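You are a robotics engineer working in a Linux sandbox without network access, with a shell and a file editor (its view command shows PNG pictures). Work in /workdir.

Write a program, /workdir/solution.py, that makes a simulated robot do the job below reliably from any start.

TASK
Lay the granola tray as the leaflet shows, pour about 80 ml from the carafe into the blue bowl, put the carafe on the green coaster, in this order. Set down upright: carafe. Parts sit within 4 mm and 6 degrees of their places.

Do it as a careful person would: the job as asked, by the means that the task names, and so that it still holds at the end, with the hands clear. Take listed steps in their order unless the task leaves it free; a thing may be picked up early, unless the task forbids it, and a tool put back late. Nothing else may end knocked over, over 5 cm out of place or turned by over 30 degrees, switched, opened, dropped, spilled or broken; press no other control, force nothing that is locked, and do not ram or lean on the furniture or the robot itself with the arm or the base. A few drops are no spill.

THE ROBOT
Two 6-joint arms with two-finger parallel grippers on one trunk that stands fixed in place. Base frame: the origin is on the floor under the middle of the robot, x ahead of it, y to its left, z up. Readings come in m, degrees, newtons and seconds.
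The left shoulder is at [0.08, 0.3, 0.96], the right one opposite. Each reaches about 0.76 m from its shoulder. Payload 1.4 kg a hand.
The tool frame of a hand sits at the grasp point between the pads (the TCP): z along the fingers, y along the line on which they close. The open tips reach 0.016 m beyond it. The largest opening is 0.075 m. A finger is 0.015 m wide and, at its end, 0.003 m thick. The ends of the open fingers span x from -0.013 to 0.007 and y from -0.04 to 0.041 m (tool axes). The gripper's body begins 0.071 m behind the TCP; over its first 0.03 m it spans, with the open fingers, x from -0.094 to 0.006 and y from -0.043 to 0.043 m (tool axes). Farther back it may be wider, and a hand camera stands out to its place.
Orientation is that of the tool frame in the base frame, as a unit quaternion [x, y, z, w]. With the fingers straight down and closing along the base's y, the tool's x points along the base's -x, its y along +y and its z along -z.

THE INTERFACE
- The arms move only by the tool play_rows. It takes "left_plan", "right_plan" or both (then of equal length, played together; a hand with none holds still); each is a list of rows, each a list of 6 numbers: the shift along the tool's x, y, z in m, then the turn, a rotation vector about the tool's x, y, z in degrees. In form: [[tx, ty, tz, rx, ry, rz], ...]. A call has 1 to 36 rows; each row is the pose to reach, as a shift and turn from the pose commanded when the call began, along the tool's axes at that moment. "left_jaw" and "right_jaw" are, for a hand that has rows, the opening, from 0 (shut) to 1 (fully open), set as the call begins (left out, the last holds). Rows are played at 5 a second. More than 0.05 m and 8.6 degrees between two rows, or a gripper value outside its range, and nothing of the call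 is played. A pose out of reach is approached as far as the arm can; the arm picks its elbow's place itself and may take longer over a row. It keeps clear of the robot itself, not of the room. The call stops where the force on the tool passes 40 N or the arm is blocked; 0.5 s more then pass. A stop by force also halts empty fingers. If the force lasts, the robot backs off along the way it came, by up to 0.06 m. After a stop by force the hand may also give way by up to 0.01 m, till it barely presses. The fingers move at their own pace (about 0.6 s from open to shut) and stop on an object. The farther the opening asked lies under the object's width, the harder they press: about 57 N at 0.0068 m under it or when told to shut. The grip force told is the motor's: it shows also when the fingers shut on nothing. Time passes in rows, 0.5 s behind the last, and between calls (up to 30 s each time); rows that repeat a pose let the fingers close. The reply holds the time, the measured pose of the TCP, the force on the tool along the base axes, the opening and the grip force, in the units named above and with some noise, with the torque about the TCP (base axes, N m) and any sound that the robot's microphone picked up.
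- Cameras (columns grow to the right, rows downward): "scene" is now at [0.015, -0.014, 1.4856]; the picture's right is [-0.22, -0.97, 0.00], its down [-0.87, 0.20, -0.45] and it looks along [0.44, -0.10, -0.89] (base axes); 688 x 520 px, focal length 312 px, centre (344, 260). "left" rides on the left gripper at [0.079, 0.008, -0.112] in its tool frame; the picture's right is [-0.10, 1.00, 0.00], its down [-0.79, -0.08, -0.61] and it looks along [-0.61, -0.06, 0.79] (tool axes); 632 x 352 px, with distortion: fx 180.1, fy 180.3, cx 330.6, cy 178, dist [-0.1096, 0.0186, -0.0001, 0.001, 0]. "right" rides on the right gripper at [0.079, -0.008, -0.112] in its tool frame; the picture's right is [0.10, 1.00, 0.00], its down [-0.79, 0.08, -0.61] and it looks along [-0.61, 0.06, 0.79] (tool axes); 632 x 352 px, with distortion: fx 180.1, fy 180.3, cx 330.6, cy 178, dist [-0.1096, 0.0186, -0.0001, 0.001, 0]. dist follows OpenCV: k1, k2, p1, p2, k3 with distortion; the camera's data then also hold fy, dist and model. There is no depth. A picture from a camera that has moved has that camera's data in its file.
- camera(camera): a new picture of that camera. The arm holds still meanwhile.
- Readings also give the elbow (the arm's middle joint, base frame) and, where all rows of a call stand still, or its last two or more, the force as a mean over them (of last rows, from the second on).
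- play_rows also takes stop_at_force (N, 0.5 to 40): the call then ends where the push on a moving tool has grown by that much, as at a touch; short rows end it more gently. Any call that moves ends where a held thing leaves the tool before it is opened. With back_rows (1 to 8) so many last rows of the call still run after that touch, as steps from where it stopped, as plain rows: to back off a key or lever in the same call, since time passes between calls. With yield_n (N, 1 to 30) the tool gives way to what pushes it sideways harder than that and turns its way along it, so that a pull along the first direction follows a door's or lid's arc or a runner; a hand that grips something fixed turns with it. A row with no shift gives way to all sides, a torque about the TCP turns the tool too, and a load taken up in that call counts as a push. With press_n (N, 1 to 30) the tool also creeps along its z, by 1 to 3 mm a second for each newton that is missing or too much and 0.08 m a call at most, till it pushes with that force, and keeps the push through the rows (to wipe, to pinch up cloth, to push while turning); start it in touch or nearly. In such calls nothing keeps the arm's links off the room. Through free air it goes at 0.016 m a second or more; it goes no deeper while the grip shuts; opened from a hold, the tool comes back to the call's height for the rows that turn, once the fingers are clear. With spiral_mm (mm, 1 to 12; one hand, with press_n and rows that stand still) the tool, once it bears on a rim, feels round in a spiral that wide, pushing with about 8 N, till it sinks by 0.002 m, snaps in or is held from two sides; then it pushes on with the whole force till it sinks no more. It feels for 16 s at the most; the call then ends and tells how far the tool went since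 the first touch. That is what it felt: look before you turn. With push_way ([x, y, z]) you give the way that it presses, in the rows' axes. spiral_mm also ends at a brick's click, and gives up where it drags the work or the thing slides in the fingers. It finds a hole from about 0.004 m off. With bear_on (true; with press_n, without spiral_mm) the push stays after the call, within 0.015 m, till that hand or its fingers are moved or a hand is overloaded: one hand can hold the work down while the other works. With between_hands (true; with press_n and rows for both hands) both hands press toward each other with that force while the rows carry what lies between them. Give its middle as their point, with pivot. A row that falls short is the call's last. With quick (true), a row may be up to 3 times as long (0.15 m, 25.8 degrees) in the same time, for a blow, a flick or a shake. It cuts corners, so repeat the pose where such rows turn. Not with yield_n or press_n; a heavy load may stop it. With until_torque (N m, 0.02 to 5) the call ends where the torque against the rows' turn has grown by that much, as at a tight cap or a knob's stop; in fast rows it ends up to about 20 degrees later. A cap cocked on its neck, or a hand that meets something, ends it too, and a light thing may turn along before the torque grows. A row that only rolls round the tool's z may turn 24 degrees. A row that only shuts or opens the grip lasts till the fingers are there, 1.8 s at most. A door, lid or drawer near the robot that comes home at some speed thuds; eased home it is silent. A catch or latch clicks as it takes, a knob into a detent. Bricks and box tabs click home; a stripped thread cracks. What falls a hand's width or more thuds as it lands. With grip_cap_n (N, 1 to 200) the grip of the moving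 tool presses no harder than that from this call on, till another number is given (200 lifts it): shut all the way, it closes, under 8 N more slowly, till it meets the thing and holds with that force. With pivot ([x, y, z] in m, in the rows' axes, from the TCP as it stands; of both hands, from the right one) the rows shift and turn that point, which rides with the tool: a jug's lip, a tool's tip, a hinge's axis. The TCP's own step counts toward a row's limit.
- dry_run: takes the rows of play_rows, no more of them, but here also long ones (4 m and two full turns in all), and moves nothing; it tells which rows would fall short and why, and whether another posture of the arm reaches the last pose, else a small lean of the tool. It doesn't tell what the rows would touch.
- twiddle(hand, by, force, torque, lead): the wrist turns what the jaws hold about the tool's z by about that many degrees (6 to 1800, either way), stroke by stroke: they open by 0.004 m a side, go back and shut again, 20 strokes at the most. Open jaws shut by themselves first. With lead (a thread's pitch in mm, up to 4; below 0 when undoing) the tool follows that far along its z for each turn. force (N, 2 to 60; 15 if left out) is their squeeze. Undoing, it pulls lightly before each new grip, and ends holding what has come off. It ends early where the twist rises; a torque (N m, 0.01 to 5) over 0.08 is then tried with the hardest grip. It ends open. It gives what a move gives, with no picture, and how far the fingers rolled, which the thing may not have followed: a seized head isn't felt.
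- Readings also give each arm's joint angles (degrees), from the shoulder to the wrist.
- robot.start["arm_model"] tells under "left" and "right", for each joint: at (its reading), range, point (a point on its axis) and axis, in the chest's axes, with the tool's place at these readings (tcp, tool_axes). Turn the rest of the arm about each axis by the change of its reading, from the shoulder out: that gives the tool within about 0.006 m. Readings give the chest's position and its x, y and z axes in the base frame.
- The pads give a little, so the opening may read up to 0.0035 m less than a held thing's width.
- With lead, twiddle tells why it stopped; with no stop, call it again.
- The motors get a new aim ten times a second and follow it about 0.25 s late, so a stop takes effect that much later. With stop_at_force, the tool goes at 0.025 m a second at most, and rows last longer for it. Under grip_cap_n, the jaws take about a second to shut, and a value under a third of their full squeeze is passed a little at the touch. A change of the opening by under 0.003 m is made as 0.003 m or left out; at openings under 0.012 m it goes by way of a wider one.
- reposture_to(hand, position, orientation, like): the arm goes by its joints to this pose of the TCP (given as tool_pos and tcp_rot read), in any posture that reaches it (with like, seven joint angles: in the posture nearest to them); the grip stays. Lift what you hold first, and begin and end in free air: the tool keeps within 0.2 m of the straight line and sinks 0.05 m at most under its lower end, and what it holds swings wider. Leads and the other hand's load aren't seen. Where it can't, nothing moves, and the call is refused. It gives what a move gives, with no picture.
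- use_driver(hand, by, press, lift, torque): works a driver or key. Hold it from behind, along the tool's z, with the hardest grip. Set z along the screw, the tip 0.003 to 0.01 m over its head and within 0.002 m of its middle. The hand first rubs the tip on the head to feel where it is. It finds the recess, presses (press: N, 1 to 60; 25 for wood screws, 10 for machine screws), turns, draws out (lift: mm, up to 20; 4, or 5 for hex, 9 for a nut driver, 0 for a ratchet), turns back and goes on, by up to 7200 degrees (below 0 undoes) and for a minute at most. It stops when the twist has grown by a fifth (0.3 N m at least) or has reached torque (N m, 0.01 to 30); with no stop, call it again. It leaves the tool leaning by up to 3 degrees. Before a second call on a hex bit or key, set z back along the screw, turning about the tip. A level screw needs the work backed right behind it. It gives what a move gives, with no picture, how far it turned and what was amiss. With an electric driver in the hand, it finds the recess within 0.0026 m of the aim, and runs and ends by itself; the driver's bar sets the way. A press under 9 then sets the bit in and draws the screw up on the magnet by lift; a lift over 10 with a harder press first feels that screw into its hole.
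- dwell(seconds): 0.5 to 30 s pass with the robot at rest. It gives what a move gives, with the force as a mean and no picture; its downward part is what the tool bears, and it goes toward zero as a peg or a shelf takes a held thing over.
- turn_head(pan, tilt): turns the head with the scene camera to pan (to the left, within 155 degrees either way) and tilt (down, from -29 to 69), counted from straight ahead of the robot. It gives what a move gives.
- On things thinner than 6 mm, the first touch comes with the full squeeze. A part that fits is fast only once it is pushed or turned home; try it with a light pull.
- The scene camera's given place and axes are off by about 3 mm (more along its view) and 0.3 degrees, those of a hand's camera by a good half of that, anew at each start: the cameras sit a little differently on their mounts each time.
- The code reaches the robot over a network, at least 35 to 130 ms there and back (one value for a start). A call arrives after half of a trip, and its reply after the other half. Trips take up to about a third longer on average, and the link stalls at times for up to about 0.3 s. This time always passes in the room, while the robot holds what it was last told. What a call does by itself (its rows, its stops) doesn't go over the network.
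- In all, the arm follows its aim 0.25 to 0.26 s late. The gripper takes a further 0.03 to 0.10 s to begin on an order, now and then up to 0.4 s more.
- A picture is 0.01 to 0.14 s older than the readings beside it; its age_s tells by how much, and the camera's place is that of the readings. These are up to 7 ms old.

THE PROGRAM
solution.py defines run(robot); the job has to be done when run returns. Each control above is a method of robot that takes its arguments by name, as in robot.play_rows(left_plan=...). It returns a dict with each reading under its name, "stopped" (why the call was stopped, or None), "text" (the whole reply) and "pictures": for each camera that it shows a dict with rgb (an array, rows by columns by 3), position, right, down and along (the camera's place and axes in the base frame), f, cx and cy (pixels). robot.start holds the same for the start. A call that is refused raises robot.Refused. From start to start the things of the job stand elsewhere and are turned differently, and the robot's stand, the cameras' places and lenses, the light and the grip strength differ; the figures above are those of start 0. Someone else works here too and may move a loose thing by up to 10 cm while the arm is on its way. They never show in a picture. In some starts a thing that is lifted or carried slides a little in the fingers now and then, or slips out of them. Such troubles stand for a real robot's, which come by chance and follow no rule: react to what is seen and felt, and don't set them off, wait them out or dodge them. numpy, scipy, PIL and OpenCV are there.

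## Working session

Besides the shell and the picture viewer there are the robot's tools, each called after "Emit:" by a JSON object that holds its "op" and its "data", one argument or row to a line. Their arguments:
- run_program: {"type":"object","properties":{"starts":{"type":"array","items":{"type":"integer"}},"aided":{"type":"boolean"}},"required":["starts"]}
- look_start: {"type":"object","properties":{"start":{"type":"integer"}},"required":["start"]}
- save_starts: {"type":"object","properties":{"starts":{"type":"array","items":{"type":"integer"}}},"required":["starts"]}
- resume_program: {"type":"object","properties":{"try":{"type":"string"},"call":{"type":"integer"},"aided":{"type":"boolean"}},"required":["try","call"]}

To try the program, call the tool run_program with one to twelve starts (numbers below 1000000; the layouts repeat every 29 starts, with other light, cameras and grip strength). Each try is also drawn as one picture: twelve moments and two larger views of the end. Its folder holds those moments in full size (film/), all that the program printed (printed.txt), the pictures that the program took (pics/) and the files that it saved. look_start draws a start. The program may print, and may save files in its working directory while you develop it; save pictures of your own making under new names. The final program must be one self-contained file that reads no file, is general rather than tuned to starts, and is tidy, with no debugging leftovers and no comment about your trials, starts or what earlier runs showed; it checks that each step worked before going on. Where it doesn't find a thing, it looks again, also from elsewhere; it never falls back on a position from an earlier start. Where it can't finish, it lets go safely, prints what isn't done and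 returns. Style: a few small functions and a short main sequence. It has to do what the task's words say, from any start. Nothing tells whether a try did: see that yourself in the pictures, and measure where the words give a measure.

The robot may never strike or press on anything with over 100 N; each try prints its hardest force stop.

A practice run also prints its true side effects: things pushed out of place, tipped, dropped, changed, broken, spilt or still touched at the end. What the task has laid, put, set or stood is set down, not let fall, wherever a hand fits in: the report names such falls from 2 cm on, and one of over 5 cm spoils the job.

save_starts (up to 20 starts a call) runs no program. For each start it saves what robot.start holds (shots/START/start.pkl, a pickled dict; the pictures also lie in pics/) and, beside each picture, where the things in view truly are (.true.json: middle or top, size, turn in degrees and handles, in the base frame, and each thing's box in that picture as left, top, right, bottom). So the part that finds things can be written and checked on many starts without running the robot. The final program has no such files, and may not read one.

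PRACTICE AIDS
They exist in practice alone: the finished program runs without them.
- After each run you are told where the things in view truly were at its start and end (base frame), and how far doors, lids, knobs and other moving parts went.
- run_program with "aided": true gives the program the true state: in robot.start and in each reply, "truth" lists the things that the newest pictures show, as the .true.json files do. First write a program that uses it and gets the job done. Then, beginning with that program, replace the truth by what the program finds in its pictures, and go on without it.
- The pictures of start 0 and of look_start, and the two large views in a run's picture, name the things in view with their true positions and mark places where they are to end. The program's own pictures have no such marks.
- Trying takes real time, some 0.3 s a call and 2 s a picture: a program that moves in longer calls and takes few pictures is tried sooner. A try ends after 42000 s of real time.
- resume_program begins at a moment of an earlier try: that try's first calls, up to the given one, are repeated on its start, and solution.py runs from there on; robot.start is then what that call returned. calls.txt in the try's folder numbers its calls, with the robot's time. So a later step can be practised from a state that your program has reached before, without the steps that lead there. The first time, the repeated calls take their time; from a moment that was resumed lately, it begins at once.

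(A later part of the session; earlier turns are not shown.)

View /workdir/dev/a.png

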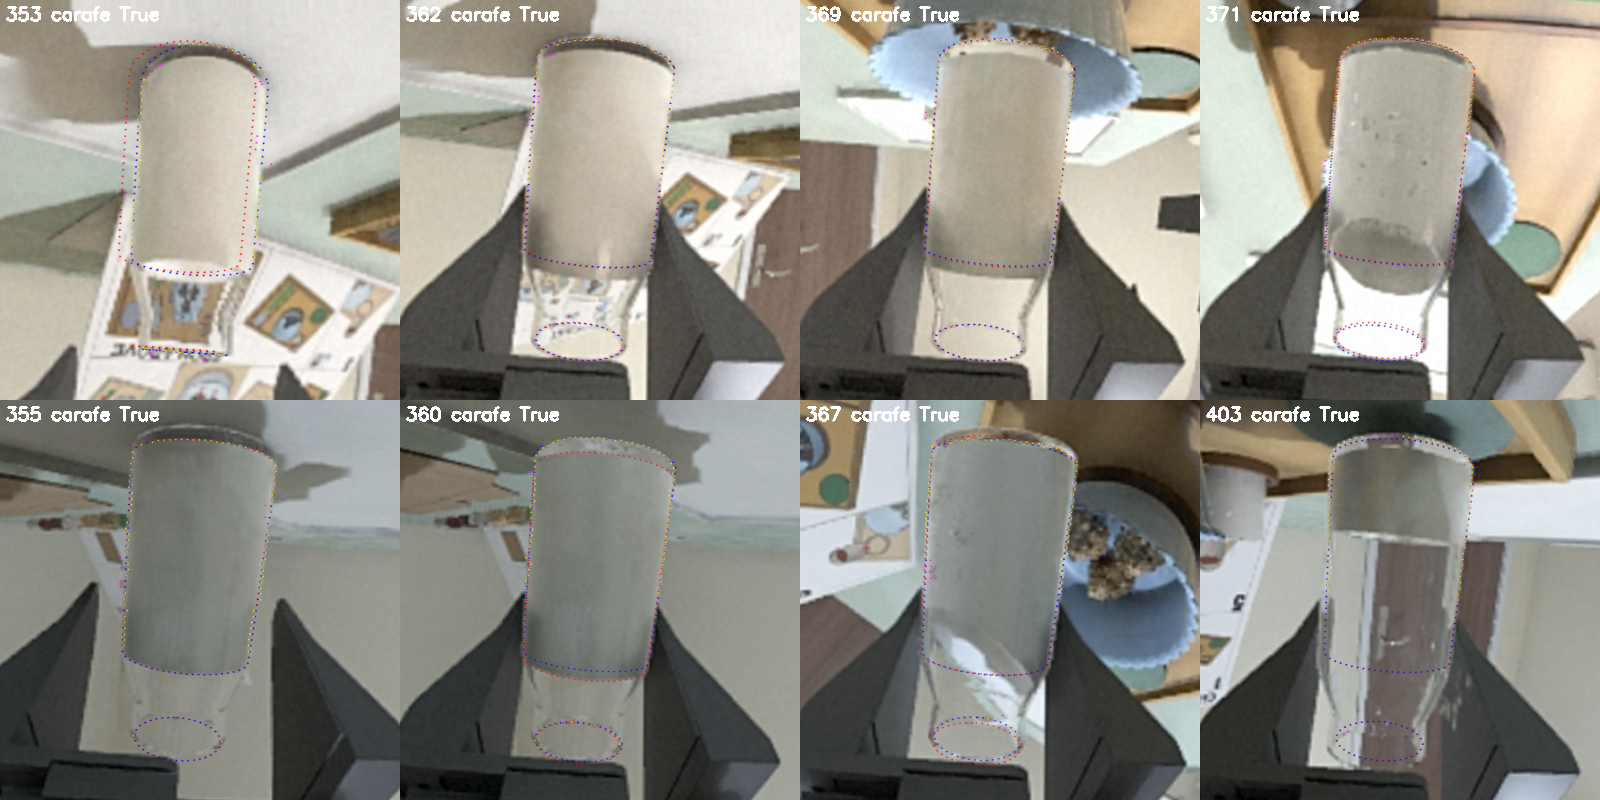

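```bash
cd /workdir/dev; wc -l parts/*.py; cat build.sh; cat parts/10_geometry.py parts/20_things.py
```

```text
  156 parts/10_geometry.py
  137 parts/20_things.py
  222 parts/30_seeing.py
   36 parts/35_search.py
  149 parts/40_arm.py
   95 parts/50_plan.py
  126 parts/60_table.py
  154 parts/70_handle.py
   93 parts/80_pour.py
   34 parts/90_main.py
 1202 total
#!/bin/bash
cat /workdir/dev/parts/*.py > /workdir/dev/sol.py
"""Lays the granola tray, pours 80 ml into the bowl and sets the carafe on its coaster.

The scene camera finds the things. A Kalman filter lays their outlines on the edges in the
hand pictures, and so learns both where they are and how far the arms' readings are off.
Lengths are in metres, angles in radians, and a pose is a 4 x 4 matrix.
"""
import copy
import itertools
from contextlib import suppress
from dataclasses import dataclass

import cv2
import numpy as np
from numpy import degrees as deg, radians as rad
from numpy.linalg import inv, norm
from scipy.ndimage import gaussian_filter1d, maximum_filter1d, uniform_filter1d
from scipy.spatial import ConvexHull
from scipy.spatial.transform import Rotation

MM = 0.001
X, Y, Z = range(3)


class Trouble(Exception):
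    """A step did not work."""


# ---------------------------------------------------------------- poses and shapes

def spin(axis, angle):
    cos, sin = np.cos(angle), np.sin(angle)
    i, j = (axis + 1) % 3, (axis + 2) % 3
    T = np.tile(np.eye(4), np.shape(angle) + (1, 1))
    T[..., i, i], T[..., i, j], T[..., j, i], T[..., j, j] = cos, -sin, sin, cos
    return T


def shift(x=0.0, y=0.0, z=0.0):
    offset = np.stack(np.broadcast_arrays(x, y, z), -1)
    T = np.tile(np.eye(4), offset.shape[:-1] + (1, 1))
    T[..., :3, 3] = offset
    return T


def pose(rotation, position):
    T = np.eye(4)
    T[:3, :3], T[:3, 3] = rotation.as_matrix(), position
    return T


def as_pose(twist):
    return pose(Rotation.from_rotvec(twist[3:]), twist[:3])


def as_twist(T):
    return np.r_[T[:3, 3], Rotation.from_matrix(T[:3, :3]).as_rotvec()]


def carry(T, points):
    return points @ np.swapaxes(T[..., :3, :3], -1, -2) + T[..., None, :3, 3]


def heading(T):
    return np.arctan2(T[1, 0], T[0, 0])


def slant(T):
    return np.arccos(np.clip(T[2, 2], -1, 1))


def levelled(T, height):
    return shift(T[0, 3], T[1, 3], height) @ spin(Z, heading(T))


def lathe(*profile, at=(0, 0), count=36):
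    """Rings of points, from (radius, height) pairs in mm."""
    turn = np.linspace(0, 2 * np.pi, count, endpoint=False)
    return MM * np.vstack([np.c_[at[0] + r * np.cos(turn), at[1] + r * np.sin(turn), np.full(count, z)]
                           for r, z in profile])


def frame(half_x, half_y, z, at=(0, 0), count=12):
    """Points round a level rectangle, from sizes in mm."""
    corners = np.array([(-1, -1, 1), (1, -1, 1), (1, 1, 1), (-1, 1, 1)]) * (half_x, half_y, z) + (*at, 0)
    return MM * np.linspace(corners, np.roll(corners, -1, 0), count, endpoint=False).reshape(-1, 3)


def block(*sections):
    """Corners of a convex piece, from sections (x from, x to, y from, y to, z) in mm."""
    return MM * np.array([(x, y, s[4]) for s in sections for x in s[:2] for y in s[2:4]])


# ---------------------------------------------------------------- the arms' build

UPPER_ARM, FOREARM, CRANK, WRIST, HAND, HAND_OFFSET = 0.264, 0.2522, rad(13.76), 0.0739, 0.1665, 0.0437
LOW, HIGH = rad([-100, -30, 35, -84, -84, -114]), rad([100, 112, 160, 84, 84, 114])
FRICTION_LAG = rad([0.38, 1.4, 0.88, 0.88, 0.72, 0.75])     # how far each joint trails its command
JOINT_SCATTER = rad([0.08, 0.25, 0.2, 0.2, 0.17, 0.2])      # how exactly a small step can be made
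STIFFNESS = np.array([80, 80, 80, 10, 10, 10])              # N m per radian
BODY_MIDDLE, BODY_REACH = (0, 0, 0.93), (0.16, 0.42, 0.08)
WIDEST = 0.075
FINGER = [block((-7, 7, 0, 3, 16), (-13, 7, 0, 5.5, 9), (-48, 7, 0, 17, -25)),
          block((-48, 7, 0, 17, -25), (-90, 7, 0, 26, -43), (-90, 7, 0, 26, -62))]
PALM = [block((-94, 7, -50, 50, -62), (-94, 7, -45, 45, -105)),
        block((-78, -10, -34, 34, -105), (-95, 10, -50, 50, -230)),
        block((-15, 102, -20, 20, -106), (-15, 102, -20, 20, -136))]


def forward(base, joints):
    swing, shoulder, elbow, pitch, yaw, roll = np.moveaxis(joints, -1, 0)
    return (shift(*base) @ spin(Z, swing) @ shift(0.02) @ spin(Y, shoulder) @ shift(z=UPPER_ARM)
            @ spin(Y, elbow - CRANK) @ shift(z=FOREARM) @ spin(Y, pitch + CRANK) @ shift(z=WRIST)
            @ spin(X, yaw) @ spin(Z, roll) @ shift(HAND_OFFSET, 0, HAND))


def inverse(base, T):
    x, y, z = np.moveaxis((T @ [-HAND_OFFSET, 0, -HAND, 1])[..., :3] - base, -1, 0)
    swing = np.arctan2(y, x)
    R = spin(Z, -swing) @ T
    tip = np.arctan2(R[..., 0, 2], R[..., 2, 2]) % (2 * np.pi)
    out, up = np.hypot(x, y) - 0.02 - WRIST * np.sin(tip), z - WRIST * np.cos(tip)
    bend = np.arccos(np.clip((out**2 + up**2 - UPPER_ARM**2 - FOREARM**2) / (2 * UPPER_ARM * FOREARM), -1, 1))
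    shoulder = np.arctan2(out, up) - np.arctan2(FOREARM * np.sin(bend), UPPER_ARM + FOREARM * np.cos(bend))
    return np.stack([swing, shoulder, bend + CRANK, tip - shoulder - bend - CRANK,
                     -np.arcsin(np.clip(R[..., 1, 2], -1, 1)), np.arctan2(R[..., 1, 0], R[..., 1, 1])], -1)


def slack(base, joints):
    """How far an arm is from its joints' ends and, with 4 mm for a degree, from the robot's own body."""
    outside = np.abs(carry(forward(base, joints), np.vstack(PALM)) - BODY_MIDDLE) - BODY_REACH
    return np.minimum(np.minimum(joints - LOW, HIGH - joints).min(-1), rad(outside.max(-1).min(-1) / (4 * MM)))


def gripper(opening):
    """The hand as convex pieces in the tool frame."""
    return [(piece + (0, opening / 2, 0)) * (1, side, 1) for piece in FINGER for side in (1, -1)] + PALM


def clearance(tools, pieces, points):
    """For each tool pose, how near the pieces that ride with it come to any of the points."""
    gaps = np.full(len(tools), 1.0)
    planes = [np.unique(ConvexHull(piece).equations.round(5), axis=0).astype(np.float32) for piece in pieces]
    for i, local in enumerate(carry(inv(tools), points).astype(np.float32)):
        local = local[norm(local - (0, 0, -0.06), axis=1) < 0.22]
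        if len(local):
            gaps[i] = min((local @ plane[:, :3].T + plane[:, 3]).max(1).min() for plane in planes)
    return gaps


def grips(spots, leans, tilts=(0,), turns=(0,), bite=8):
    """Tool poses that close on a spot (mm) of a thing, this far (mm) beyond the grasp point."""
    return np.array([shift(*np.multiply(spot, MM)) @ spin(Z, rad(turn)) @ spin(X, rad(tilt))
                     @ spin(Y, rad(180 - lean)) @ shift(2 * MM, 0, -bite * MM)
                     for spot, lean, tilt, turn in itertools.product(spots, leans, tilts, turns)])


# ---------------------------------------------------------------- the things

TABLE, START_HEIGHT, FLOOR = 0.74, 0.744, 8 * MM     # FLOOR: the tray's, above the table
ANY_EDGE, DARK_LINE = "any edge", "dark line"

# A tone is log brightness, log red/green and log green/blue. These are middle and spread, against the table's;
# the oats are measured against what lies round them.
SHADE = np.float32((-0.7, 0.06, 0.12))
COLOURS = {"white": ((0.1, 0.05, -0.03), (0.6, 0.045, 0.07)),
           "wood": ((-0.4, 0.29, 0.39), (0.8, 0.13, 0.16)),
           "cork": ((-0.7, -0.3, 0.17), (0.7, 0.14, 0.12)),
           "blue": ((0, -0.17, -0.24), (1.2, 0.16, 0.15)),
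           "oats": ((-1.1, 0.2, 0.38), (0.8, 0.14, 0.22)),
           "green": ((-0.6, -0.54, 0.37), (0.9, 0.24, 0.2)),
           "steel": ((-0.9, 0.03, -0.03), (0.6, 0.1, 0.13)),
           "syrup": ((-1.2, 0.53, 0.4), (0.6, 0.2, 0.3))}


def on_tray(x, y, z=0, turn=0):
    return shift(x * MM, y * MM, FLOOR + z * MM) @ spin(Z, rad(turn))


# The places that the leaflet shows, in the tray's frame.
BOWL_PLACE, POT_PLACE, SPOON_PLACE = on_tray(-6, 12), on_tray(-108, 68), on_tray(108, 0, turn=90)
CLUSTER_PLACES = [on_tray(-6, 31.6, 4), on_tray(-23, 2.2, 4), on_tray(11, 2.2, 4)]
COASTER = on_tray(-100, -65, 4)


def turns(*degrees):
    return spin(Z, rad(np.arange(*degrees)))


@dataclass
class Outline:
    """A convex piece of a thing, and how the tone changes from outside it to inside."""
    points: np.ndarray
    step: object
    rough: float = 0.2 * MM
    side: int = 0           # 1 or -1: only the half toward or away from the camera shows
    top: float = np.inf     # nothing shows above this height


@dataclass
class Kind:
    name: str
    solid: np.ndarray       # points on its surface; the origin is the middle of its foot
    outlines: list
    marks: list             # (points, colour, weight) that tell it in a picture; the first is round
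    least: float            # the score that its marks have to reach
    headings: np.ndarray = None     # the turns to try in a search, unless it is round
    grips: np.ndarray = None        # the best first
    width: float = 0.0      # between the pads
    opening: float = 0.0    # of the fingers round it, where room is scarce
    squeeze: float = 0.0    # N
    weight: float = 0.0     # N
    rests: tuple = ()       # where it can wait on the tray for another grip or the other hand


def dots(*profile, at=(0, 0)):
    return lathe(*profile, at=at, count=10)


def oval_bar(*sections):
    """Points round oval sections (x, half width, half thickness, height) in mm."""
    turn = np.linspace(0, 2 * np.pi, 12, endpoint=False)
    return MM * np.vstack([np.c_[np.full(12, x), w * np.cos(turn), z + t * np.sin(turn)] for x, w, t, z in sections])


def leaflet_kind():
    sheet = lambda points: carry(spin(Y, rad(-70)) @ shift(141 * MM), points)
    page = np.vstack([frame(141 * share, 210 * share, 0) for share in (1, 0.8, 0.6, 0.4)])
    marks = [(sheet(frame(136, 205, 0, count=8)), "white", 0.7), (sheet(frame(150, 219, 0, count=8)), "white", -0.5),
             (sheet(frame(100, 150, 0)), DARK_LINE, 1)]
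    return Kind("leaflet", sheet(page), [], marks, 0.4, turns(-12, 13, 2))


def tray_kind():
    box, coaster = np.r_[frame(149.2, 114, 0), frame(150.3, 115, 18)], (-100, -64.5)
    solid = np.r_[frame(147, 112, 20, count=30), frame(26, 109, 14, (108, 0), count=24)]
    outlines = [Outline(box, (0, 0.35, 0.35)), Outline(lathe((40.2, 11.3), at=coaster), (0, -0.6, -0.2))]
    marks = [(dots((33, 12), at=coaster), "cork", 0.3), (frame(142, 107, 15, count=8), "wood", 0.7),
             (frame(160, 125, 10, count=8), "wood", -0.7)]
    return Kind("tray", solid, outlines, marks, 0.62, turns(0, 360, 3))


def bowl_kind():
    body = lathe((41, 0.7), (46.7, 8), (49, 18), (52, 30), (54, 40), (59.8, 47.3))
    marks = [(dots((53, 47), (45, 47)), "blue", 1), (lathe((66, 45), count=20), "blue", -0.7)]
    rim = grips([(0, 52, 30)], (20, 10, 30, 40, 50), [-16], bite=0)
    both = np.stack([rim, np.diag([1, -1, 1, 1]) @ rim @ np.diag([1, -1, 1, 1])], 1).reshape(-1, 4, 4)
    return Kind("bowl", body, [Outline(body, (0, -0.11, -0.11), 0.6 * MM)], marks, 0.45,
                grips=both, width=4 * MM, opening=40 * MM, squeeze=40, weight=0.9)


def cluster_kind():
    body = lathe((12.7, 1), (14.9, 6), (11.7, 13), (5.7, 21.8), count=16)
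    marks = [(dots((9, 12), (4, 12)), "oats", 1), (dots((22, 12), (27, 12)), "oats", -1.5)]
    return Kind("cluster", body, [Outline(body, (0, 0.2, 0.35), 1.2 * MM)], marks, 0.74,
                grips=grips([(0, 0, 12)], (22, 15, 28, 8, 34, 40)), width=28 * MM, opening=42 * MM, squeeze=4,
                rests=[COASTER])


def spoon_kind():
    handle = oval_bar((-98.5, 4, 2, 5.4), (-92.5, 10.8, 5.6, 5.4), (-50, 10.9, 7.3, 9), (10.7, 8.6, 6.3, 15.6))
    head = lathe((20.7, 10), (12.4, 2.4)) * (1.46, 1, 1) + (68.3 * MM, 0, 0)
    marks = [(dots((5, 9), at=(-44, 0)), "green", 0.1), (frame(48, 5, 9, (-44, 0), 5), "green", 0.65),
             (frame(63, 19, 9, (-44, 0), 5), "green", -0.5), (dots((12, 8), at=(70, 0)), "steel", 0.25)]
    outlines = [Outline(handle, (0, -0.35, 0.05), 0.7 * MM), Outline(head, ANY_EDGE, 0.7 * MM)]
    return Kind("spoon", np.r_[handle, head], outlines, marks, 0.55, turns(0, 360, 3),
                grips=grips([(-22, 0, 11.5), (-55, 0, 11)], (20, 10, 30, 0, 40, -10), (0, 10, -10), (0, 180), bite=9),
                width=21 * MM, opening=33 * MM, squeeze=25, weight=0.3,
                rests=[on_tray(x, y, 2, turn + back) for back in (0, 180)
                       for x, y, turn in ((-32, -80, 0), (-46, -52, -24), (-80, 0, 73))])


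def pot_kind():
    body, mouth = lathe((22.3, 1.8), (22.4, 15), (22.5, 30), (22.5, 42.5)), lathe((18.3, 44))
    outlines = [Outline(body, ANY_EDGE), Outline(mouth, (0, 0.5, 0.3), side=1), Outline(mouth, (-0.4, 0, 0), side=-1)]
    marks = [(dots((8, 38), (3, 38)), "syrup", 0.6), (dots((22, 44)), "white", 0.4)]
    return Kind("pot", body, outlines, marks, 0.62, grips=grips([(0, 0, 27)], (25, 35, 15, 45, 52), bite=2),
                width=45 * MM, opening=62 * MM, squeeze=20, weight=0.7, rests=[COASTER])


def carafe_kind():
    body = lathe((26, 0), (26, 25), (25.5, 50), (24.5, 75), (20, 95), (20, 112))
    outlines = [Outline(lathe((18.7, 111.3)), DARK_LINE),
                Outline(lathe((26.4, 1), (25.6, 55), (25.3, 74)), ANY_EDGE, 0.6 * MM, top=72 * MM)]
    marks = [(lathe((19, 111), count=24), DARK_LINE, 0.9), (dots((11, 111), (28, 111)), DARK_LINE, -0.6),
             (dots((12, 12), (12, 35)), "white", 0.4), (dots((12, 12), (12, 35)), DARK_LINE, -1)]
    return Kind("carafe", body, outlines, marks, 0.7, grips=grips([(0, 0, 62)], (60, 55, 65, 50), bite=2),
                width=50 * MM, opening=WIDEST, squeeze=45, weight=2.6, rests=[on_tray(40, -78)])


LEAFLET, TRAY, BOWL, CLUSTER = leaflet_kind(), tray_kind(), bowl_kind(), cluster_kind()
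SPOON, POT, CARAFE = spoon_kind(), pot_kind(), carafe_kind()
```

```bash
cd /workdir/dev; cat parts/30_seeing.py
```

```text
# ---------------------------------------------------------------- seeing

class Belief:
    """One Gaussian over all errors: of the arms, of the cameras and of the things' poses."""

    def __init__(self):
        self.mean, self.cov = np.zeros(0), np.zeros((0, 0))

    def add(self, sigma):
        part = np.arange(len(sigma)) + len(self.mean)
        self.mean, self.cov = np.pad(self.mean, (0, len(sigma))), np.pad(self.cov, (0, len(sigma)))
        self.forget(part, sigma)
        return part

    def forget(self, part, sigma, keep=0.0):
        self.mean[part] *= keep
        self.cov[part] *= keep
        self.cov[:, part] *= keep
        self.cov[part, part] += np.square(sigma) * (1 - keep**2)


def spread(across, up, tilt, turn):
    """Standard deviations of a pose, from mm and degrees."""
    return np.r_[across * MM, across * MM, up * MM, rad([tilt, tilt, turn])]


class Thing:
    def __init__(self, belief, kind):
        self.belief, self.kind, self.error = belief, kind, belief.add(np.zeros(6))
        self.anchor = self.holder = self.origin = None

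    def put(self, at, sigma, holder=None):
        self.anchor, self.holder = at if holder is None else inv(holder.pose()) @ at, holder
        self.belief.forget(self.error, sigma * (1, 1, 1, 1, 1, self.kind.headings is not None))

    def loosen(self, sigma):
        self.put(self.pose(), sigma, self.holder)

    def pose(self, state=None):
        state = self.belief.mean if state is None else state
        own = self.anchor @ as_pose(state[self.error])
        return own if self.holder is None else self.holder.pose(state) @ own

    def within(self, other):
        return inv(other.pose()) @ self.pose()

    def distance(self, point):
        return norm(self.pose()[:2, 3] - point[:2])

    def points(self):
        return carry(self.pose(), self.kind.solid)

    def pieces(self):
        return [carry(self.pose(), outline.points) for outline in self.kind.outlines]


def tone_of(rgb):
    logs = np.log(cv2.GaussianBlur(rgb, (0, 0), 0.7) + 6)
    return np.dstack([logs.mean(2), -np.diff(logs, axis=2)])


def camera_pose(picture):
    axes = np.column_stack([picture[name] for name in ("right", "down", "along")])
    return pose(Rotation.from_matrix(axes), picture["position"])


class View:
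    """A picture, with a function that gives the camera's pose from the errors that it depends on."""

    def __init__(self, picture, belief, pose_of, errors, hidden_by=()):
        self.belief, self.pose_of, self.errors = belief, pose_of, errors
        self.focal = np.array([picture["f"], picture.get("fy", picture["f"])])
        self.centre, self.lens = np.array([picture["cx"], picture["cy"]]), picture.get("dist", np.zeros(5))
        self.rgb = picture["rgb"].astype(np.float32)
        self.tone = tone_of(self.rgb)
        self.free = np.pad(np.ones(np.subtract(self.rgb.shape[:2], 4), np.float32), 2) * ~self.covered(hidden_by)

    def pose(self):
        return self.pose_of(self.belief.mean)

    def pixels(self, points, camera=None):
        local = carry(inv(self.pose() if camera is None else camera), points)
        x, y = np.moveaxis(local[..., :2] / np.maximum(local[..., 2:], MM), -1, 0)
        k1, k2, p1, p2, k3 = self.lens
        r = x * x + y * y
        gain = 1 + r * (k1 + r * (k2 + r * k3))
        bent = np.stack([x * gain + 2 * p1 * x * y + p2 * (r + 2 * x * x),
                         y * gain + 2 * p2 * x * y + p1 * (r + 2 * y * y)], -1)
        return np.clip(bent * self.focal + self.centre, -3000, 3000)

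    @staticmethod
    def sample(image, pixels):
        return cv2.remap(image, pixels.astype(np.float32), None, cv2.INTER_LINEAR)

    def silhouette(self, points, camera):
        """Points 3 pixels apart on the outline of a convex piece, and its normals in the picture."""
        local = carry(inv(camera), points)
        ahead = local[:, 2] > 0.25 * norm(local[:, :2], axis=1)
        if ahead.sum() < 3:
            return np.zeros((0, 3)), np.zeros((0, 2))
        flat = (1000 * local[ahead, :2] / local[ahead, 2:]).astype(np.float32)
        corners = points[ahead][cv2.convexHull(flat, returnPoints=False)[:, 0]]
        loop = np.linspace(corners, np.roll(corners, -1, 0), 8, endpoint=False, axis=1).reshape(-1, 3)
        loop = np.r_[loop, loop[:1]]
        way = np.r_[0, np.cumsum(np.clip(norm(np.diff(self.pixels(loop, camera), axis=0), axis=1), 1e-6, 100))]
        stations = np.arange(0, way[-1], min(3, way[-1] / 24))
        before, rim, after = (np.column_stack([np.interp(stations + d, way, c, period=way[-1]) for c in loop.T])
                              for d in (-1.5, 0, 1.5))
        du, dv = (self.pixels(after, camera) - self.pixels(before, camera)).T
        return rim, np.c_[dv, -du] / (np.hypot(du, dv)[:, None] + 1e-9)

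    def covered(self, pieces):
        mask = np.zeros(self.rgb.shape[:2], np.uint8)
        for piece in pieces:
            rim = self.silhouette(piece, self.pose())[0]
            if len(rim):
                cv2.fillPoly(mask, [self.pixels(rim).round().astype(np.int32)], 1)
        return mask > 0

    def without(self, hidden):
        view = copy.copy(self)
        view.free = self.free * ~hidden
        return view

    def edges(self, pixels, normals, step, reach):
        """How far along each normal the best edge lies, and how well it shows (0 to 1)."""
        offsets = np.arange(-reach - 4, reach + 4.1, 0.5)
        line = pixels[:, None] + offsets[:, None] * normals[:, None]
        across = (normals[:, ::-1] * (-1, 1))[:, None]
        tone, rgb = (sum(self.sample(image, line + k * across) for k in (-1, 0, 1)) / 3
                     for image in (self.tone, self.rgb))
        tone = uniform_filter1d(tone, 3, axis=1)
        inside, middle, outside = tone[:, 4:-12], tone[:, 8:-8], tone[:, 12:-4]
        if step == DARK_LINE:
            match = (np.minimum(inside, outside) - middle)[..., 0] / 0.15
        elif step == ANY_EDGE:
            match = norm((inside - outside) * (1, 2, 2), axis=2) / 0.2
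        else:
            match = (inside - outside) @ step / np.dot(step, step)
        match *= uniform_filter1d(self.sample(self.free, line), 15, axis=1)[:, 8:-8] > 0.99
        best = np.argmax(np.tanh(match) * (1 - 0.4 * (offsets[8:-8] / (reach + 2))**2), 1)
        each = np.arange(len(best))
        if step == DARK_LINE:
            sharp = gaussian_filter1d(tone[..., 0], 1.5, axis=1, order=2)
        else:
            inner, outer = rgb[each, best + 4] + 1, rgb[each, best + 12] + 1
            shade = 1 if step == ANY_EDGE else ((outer * inner).sum(1) / (inner * inner).sum(1))[:, None]
            sharp = np.einsum("ntc,nc->nt", gaussian_filter1d(rgb, 1, axis=1, order=1), outer - shade * inner)
        near = best[:, None] + 8 + np.arange(-3, 4)
        sharp = np.take_along_axis(sharp, near, 1)
        peak = np.maximum(sharp - 0.6 * sharp.max(1, keepdims=True), 0) + 1e-9
        return (peak * offsets[near]).sum(1) / peak.sum(1), np.clip(2.5 * match[each, best] - 0.75, 0, 1)

    def matches(self, outlines, camera, reach):
        """Rows of: outline point, normal, edge pixel, strength, scatter in pixels, outline number."""
        rows = [np.zeros((0, 10))]
        for number, outline in enumerate(outlines):
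            points, normals = self.silhouette(outline.points, camera)
            if len(points) == 0:
                continue
            pixels = self.pixels(points, camera)
            outward = points[:, :2] - outline.points[:, :2].mean(0)
            facing = outward @ camera[:2, 3] / (norm(outward, axis=1) * norm(camera[:2, 3]) + 1e-9)
            shown = (self.sample(self.free, pixels[None])[0] > 0.99) & (points[:, Z] < outline.top)
            shown &= outline.side * (facing - 0.35 * outline.side) >= 0
            if shown.any():
                points, normals, pixels = points[shown], normals[shown], pixels[shown]
                offset, strength = self.edges(pixels, normals, outline.step, reach)
                scatter = np.hypot(0.5, outline.rough * self.focal[0] / norm(points - camera[:3, 3], axis=1))
                rows.append(np.c_[points, normals, pixels + offset[:, None] * normals, strength, scatter,
                                  np.full(len(points), number)])
        return np.vstack(rows)

    def fit(self, thing, least=0.33):
        """Lays the thing's outlines on the picture. Where enough of them fit, the belief learns from it."""
        belief, outlines = self.belief, thing.kind.outlines
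        if not outlines:
            return False
        active = np.r_[self.errors, thing.error]
        nudges = 1e-5 * np.eye(len(belief.mean))[active]
        camera = lambda state: inv(thing.pose(state)) @ self.pose_of(state)
        state, prior = belief.mean, belief.cov[np.ix_(active, active)]
        moves = np.array([as_twist(inv(camera(state)) @ camera(state + nudge)) for nudge in nudges]).T / 1e-5

        def slopes(points, at):
            here = self.pixels(points, at)
            return here, np.stack([self.pixels(points, at @ as_pose(d)) - here for d in 1e-5 * np.eye(6)], -1) / 1e-5 @ moves

        here, slope = slopes(np.vstack([outline.points for outline in outlines]), camera(state))
        shown = self.sample(self.free, here[None])[0] > 0.99
        if not shown.any():
            return False
        doubt = np.median(np.sqrt(np.einsum("nij,jk,nik->n", slope, prior, slope))[shown])
        for reach in np.geomspace(np.clip(2 * doubt + 2, 4, 30), 3, 4 if doubt < 8 else 7).round():
            rows = self.matches(outlines, camera(state), reach)
            if len(rows) < 12:
                return False
            here, slope = slopes(rows[:, :3], camera(state))
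            normals, strength, scatter = rows[:, 3:5], rows[:, 7], rows[:, 8]
            swell = rows[:, 9:] == np.arange(len(outlines))
            design = np.c_[np.einsum("ni,nij->nj", normals, slope), swell]
            step = np.r_[(state - belief.mean)[active], np.zeros(len(outlines))]
            target = ((rows[:, 5:7] - here) * normals).sum(1) + design @ step
            joint = np.diag(np.r_[np.zeros(len(active)), (0.7 * scatter @ swell / (swell.sum(0) + 1e-6))**2])
            joint[:len(active), :len(active)] = prior
            for width in np.geomspace(reach / 2, max(reach / 8, 0.5), 4):
                scale = np.maximum(width, 1.5 * scatter)
                weight = 0.4 * strength / (1 + ((target - design @ step) / scale)**2)**2 / scale**2
                info = design.T @ (weight[:, None] * design)
                gain = inv(np.eye(len(joint)) + info @ joint)
                pull = gain @ design.T @ (weight * target)
                step = joint @ pull
            state = belief.mean + belief.cov[:, active] @ pull[:len(active)]
        good = strength * (np.abs(target - design @ step) < 2 * scatter)
        View.debug = dict(rows=rows, miss=target - design @ step, good=good, swell=step[len(active):], doubt=doubt)
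        if good.sum() < max(10, least * len(rows)):
            return False
        learned = belief.cov[:, active] @ (gain @ info)[:len(active), :len(active)] @ belief.cov[active]
        belief.mean, belief.cov = state, belief.cov - (learned + learned.T) / 2
        return True
```

```bash
cd /workdir/dev; cat parts/35_search.py parts/40_arm.py
```

```text
def area(x_from, x_to, y_from, y_to, z):
    """A grid of points at one height."""
    x, y = np.meshgrid(np.arange(x_from, x_to, 3.5 * MM), np.arange(y_from, y_to, 3.5 * MM))
    return np.dstack([x, y, np.full_like(x, z)])


def likeness(view, colour, cast):
    """For each pixel, how well it matches a colour (0 to 1)."""
    if colour == DARK_LINE:
        dark = cv2.morphologyEx(view.tone[..., 0], cv2.MORPH_BLACKHAT, np.ones((5, 5), np.uint8))
        return view.free * np.tanh(dark / 0.15)
    if colour == "oats":
        cast = tone_of(cv2.medianBlur(view.rgb.astype(np.uint8), 41).astype(np.float32))
    middle, width = np.float32(COLOURS[colour])
    shades = (0, 0.5, 1) if colour == "white" else (0,)
    misses = [np.square(np.square((view.tone - cast - middle - shade * SHADE) / width)).sum(2) for shade in shades]
    return view.free * np.exp(-0.5 * np.min(misses, 0))


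def search(view, kind, cast, spots, allowed):
    """The score and the pose of the best match for a kind of thing on a grid of spots."""
    maps = {colour: likeness(view, colour, cast) for _, colour, _ in kind.marks}
    centre = kind.marks[0][0].mean(0) * (1, 1, 0)

    def score(marks, places, turn):
        return sum(weight / len(points) * view.sample(maps[colour], view.pixels(places + turn[:, :3, :3] @ (point - centre)))
                   for points, colour, weight in marks for point in points)

    rough = score(kind.marks if kind.headings is None else kind.marks[:1], spots, np.eye(4)[None]) * allowed
    places = spots.reshape(-1, 3)[np.argsort(-rough, axis=None)[:np.clip(np.count_nonzero(rough), 1, 800)]]
    headings = np.eye(4)[None] if kind.headings is None else kind.headings
    scores = score(kind.marks, places[:, None], headings)
    i, j = np.unravel_index(scores.argmax(), scores.shape)
    return scores[i, j], shift(*places[i]) @ headings[j] @ shift(*-centre)


# ---------------------------------------------------------------- moving

FLEX = spread(1.5, 1.5, 0.35, 0.35)     # the part of an arm's error that changes with its posture


def gap(start, end):
    """Shift and turn from one pose to another, along the base's axes."""
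    return np.r_[end[:3, 3] - start[:3, 3], as_twist(end @ inv(start))[3:]]


def strides(start, end, length, turn):
    """How many steps of this length and turn lie between two poses."""
    way = gap(start, end)
    return max(norm(way[:3]) / length, norm(way[3:]) / turn)


class Arm:
    """Moves to true poses: it makes up for the errors of the readings and for the joints' friction."""

    def __init__(self, robot, belief, side):
        self.robot, self.belief, self.side = robot, belief, side
        self.base = np.add(robot.start["arm_model"][side]["point"][0][:2] + [0], robot.start["chest position"])
        self.zero = belief.add(rad([1.5, 1.5, 1.5, 3, 3, 3]))
        self.stand = belief.add(np.full(3, 8 * MM))
        self.flex = belief.add(FLEX)
        self.mount_error = belief.add(spread(1.2, 2, 0.15, 0.15))
        self.command = self.read(robot.start)
        self.aim = self.joints = inverse(self.base, self.command)
        self.load = np.zeros(4)     # the middle of what is held, in the tool frame, times its weight
        self.mount = inv(self.command) @ camera_pose(robot.start["pictures"][side])
        self.parking = rad([70 * np.sign(self.base[Y]), 0, 95, 70, 0, 0])
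        self.calibrated = False

    def read(self, reply):
        self.opening = reply[self.side + "_opening"]
        return pose(Rotation.from_quat(reply[self.side + "_tcp_rot"]), reply[self.side + "_tool_pos"])

    def note(self, reading):
        joints = inverse(self.base, reading)
        self.belief.forget(self.flex, FLEX, keep=0.995 * np.exp(-norm(joints - self.joints) / 1.2))
        self.joints = joints

    def pose(self, state=None, joints=None):
        state, joints = self.belief.mean if state is None else state, self.joints if joints is None else joints
        return forward(self.base + state[self.stand], joints + state[self.zero]) @ as_pose(state[self.flex])

    def joints_for(self, tool):
        state = self.belief.mean
        return inverse(self.base + state[self.stand], tool @ inv(as_pose(state[self.flex]))) - state[self.zero]

    def look(self):
        """A picture from the hand, taken once the arm is at rest."""
        for _ in range(4):
            picture = self.robot.camera(camera=self.side)["pictures"][self.side]
            if strides(forward(self.base, self.joints), camera_pose(picture) @ inv(self.mount), 2 * MM, rad(0.45)) < 1:
                break
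            self.note(self.read(self.robot.dwell(seconds=0.5)))
        return View(picture, self.belief, lambda state: self.pose(state) @ self.mount @ as_pose(state[self.mount_error]),
                    np.r_[self.zero, self.stand, self.flex, self.mount_error],
                    [carry(self.pose(), piece) for piece in gripper(self.opening)[:5]])

    def sag(self, joints):
        """How far the load bends each joint."""
        energy = (forward(self.base, joints + 1e-4 * np.eye(7, 6)) @ self.load)[:, Z]
        return (energy[:6] - energy[6]) / 1e-4 / STIFFNESS

    def play(self, aims, **options):
        commands = forward(self.base, np.array([aim + self.sag(aim) for aim in aims]))
        rows = [as_twist(inv(self.command) @ command) * np.repeat([1, deg(1)], 3) for command in commands]
        try:
            reply = self.robot.play_rows(**{self.side + "_plan": np.array(rows).tolist()}, **options)
        except self.robot.Refused as refusal:
            raise Trouble(f"a move was refused: {refusal}") from refusal
        reading = self.read(reply)
        self.note(reading)
        fault = reply["stopped"] or "out of reach" in reply["text"] and "it fell short"
        self.command, self.aim = (reading, self.joints) if fault else (commands[-1], aims[-1])
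        if fault and not reply["stopped"]:
            with suppress(self.robot.Refused):
                self.robot.reposture_to(hand=self.side, position=reply[self.side + "_tool_pos"],
                                        orientation=reply[self.side + "_tcp_rot"], like=reply[self.side + "_joint angles"])
        if fault:
            raise Trouble(f"the {self.side} arm was stopped: {fault}")

    def jaw(self, opening, **options):
        self.play([self.aim] * 3, **{self.side + "_jaw": min(opening / WIDEST, 1)}, **options)

    def bear(self, load):
        """Takes up a load, or leaves it to what it stands on."""
        self.load = load
        self.play([self.aim] * 2)

    def send(self, aims):
        """Commands these joint angles one after another, in rows that are short enough."""
        steps = [self.aim]
        for aim in aims:
            rows = strides(*forward(self.base, np.array([steps[-1], aim])), 42 * MM, rad(7.5))
            steps += list(np.linspace(steps[-1], aim, int(rows) + 2)[1:])
        steps = steps[1:] + steps[-1:] * 2
        for first in range(0, len(steps), 36):
            self.play(steps[first:first + 36])

    def follow(self, path):
        """Goes through these joint angles, with each command ahead of its joint by the lag."""
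        at, lead, aims = self.joints, np.zeros(6), []
        for joints in path:
            moving = np.abs(joints - at) > rad(0.1)
            at, lead = np.where(moving, joints, at), np.where(moving, np.sign(joints - at) * FRICTION_LAG, lead)
            aims.append(at + lead)
        self.send(aims)

    def nudge(self, step):
        """A small step. A joint that goes on its way keeps its lag; one that turns back rather falls short."""
        way, lead = np.sign(step), self.aim - self.joints
        lag = np.clip(way * lead, 0.8 * FRICTION_LAG, 1.8 * FRICTION_LAG)
        self.send([self.joints + np.where(way, step + way * lag, 0.5 * lead)])

    def glide(self, *corners, pace=20 * MM):
        """Goes through these joint angles, easing in and out; the pace is the length of a row."""
        if slack(self.base, corners[-1]) < rad(-4):
            raise Trouble(f"the {self.side} arm cannot reach")
        corners = np.clip([self.joints, *corners], LOW - rad(2), HIGH + rad(2))
        tools = forward(self.base, corners)
        way = np.cumsum([0] + [strides(a, b, pace, pace / 0.3) + 1e-6 for a, b in zip(tools, tools[1:])])
        time = np.linspace(0, 1, int(way[-1] + np.sqrt(2 * way[-1])) + 2)[1:]
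        stations = way[-1] * time**2 * (3 - 2 * time)
        self.follow(np.column_stack([np.interp(stations, way, angles) for angles in corners.T]))

    def move(self, tool, pace=20 * MM):
        self.glide(self.joints_for(tool), pace=pace)

    def settle(self, target, tolerance, point=np.eye(4)):
        """Brings a point that rides with the tool to the target, by small steps of as few joints as will do."""
        misses = [np.inf] * 3
        for _ in range(10):
            here = self.pose() @ point
            miss = gap(here, target) / tolerance
            misses.append(norm(miss))
            slopes = np.array([gap(here, moved @ point) / tolerance
                               for moved in self.pose(joints=self.joints + 1e-4 * np.eye(6))]).T / 1e-4
            steps = np.array([chosen * np.linalg.lstsq(slopes * chosen, miss, rcond=1e-3)[0]
                              for chosen in itertools.product((0, 1), repeat=6)])
            scatter = np.hypot((steps != 0) * JOINT_SCATTER, 0.2 * steps) * norm(slopes, axis=0)
            left = norm(miss - steps @ slopes.T, axis=1)**2 + norm(scatter, axis=1)**2
            if norm(miss) < 1 or norm(miss) > 0.9 * misses[-4] or left.min() > 0.8 * norm(miss)**2:
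                return
            self.nudge(np.clip(self.joints + steps[left.argmin()], LOW - rad(2), HIGH + rad(2)) - self.joints)
```

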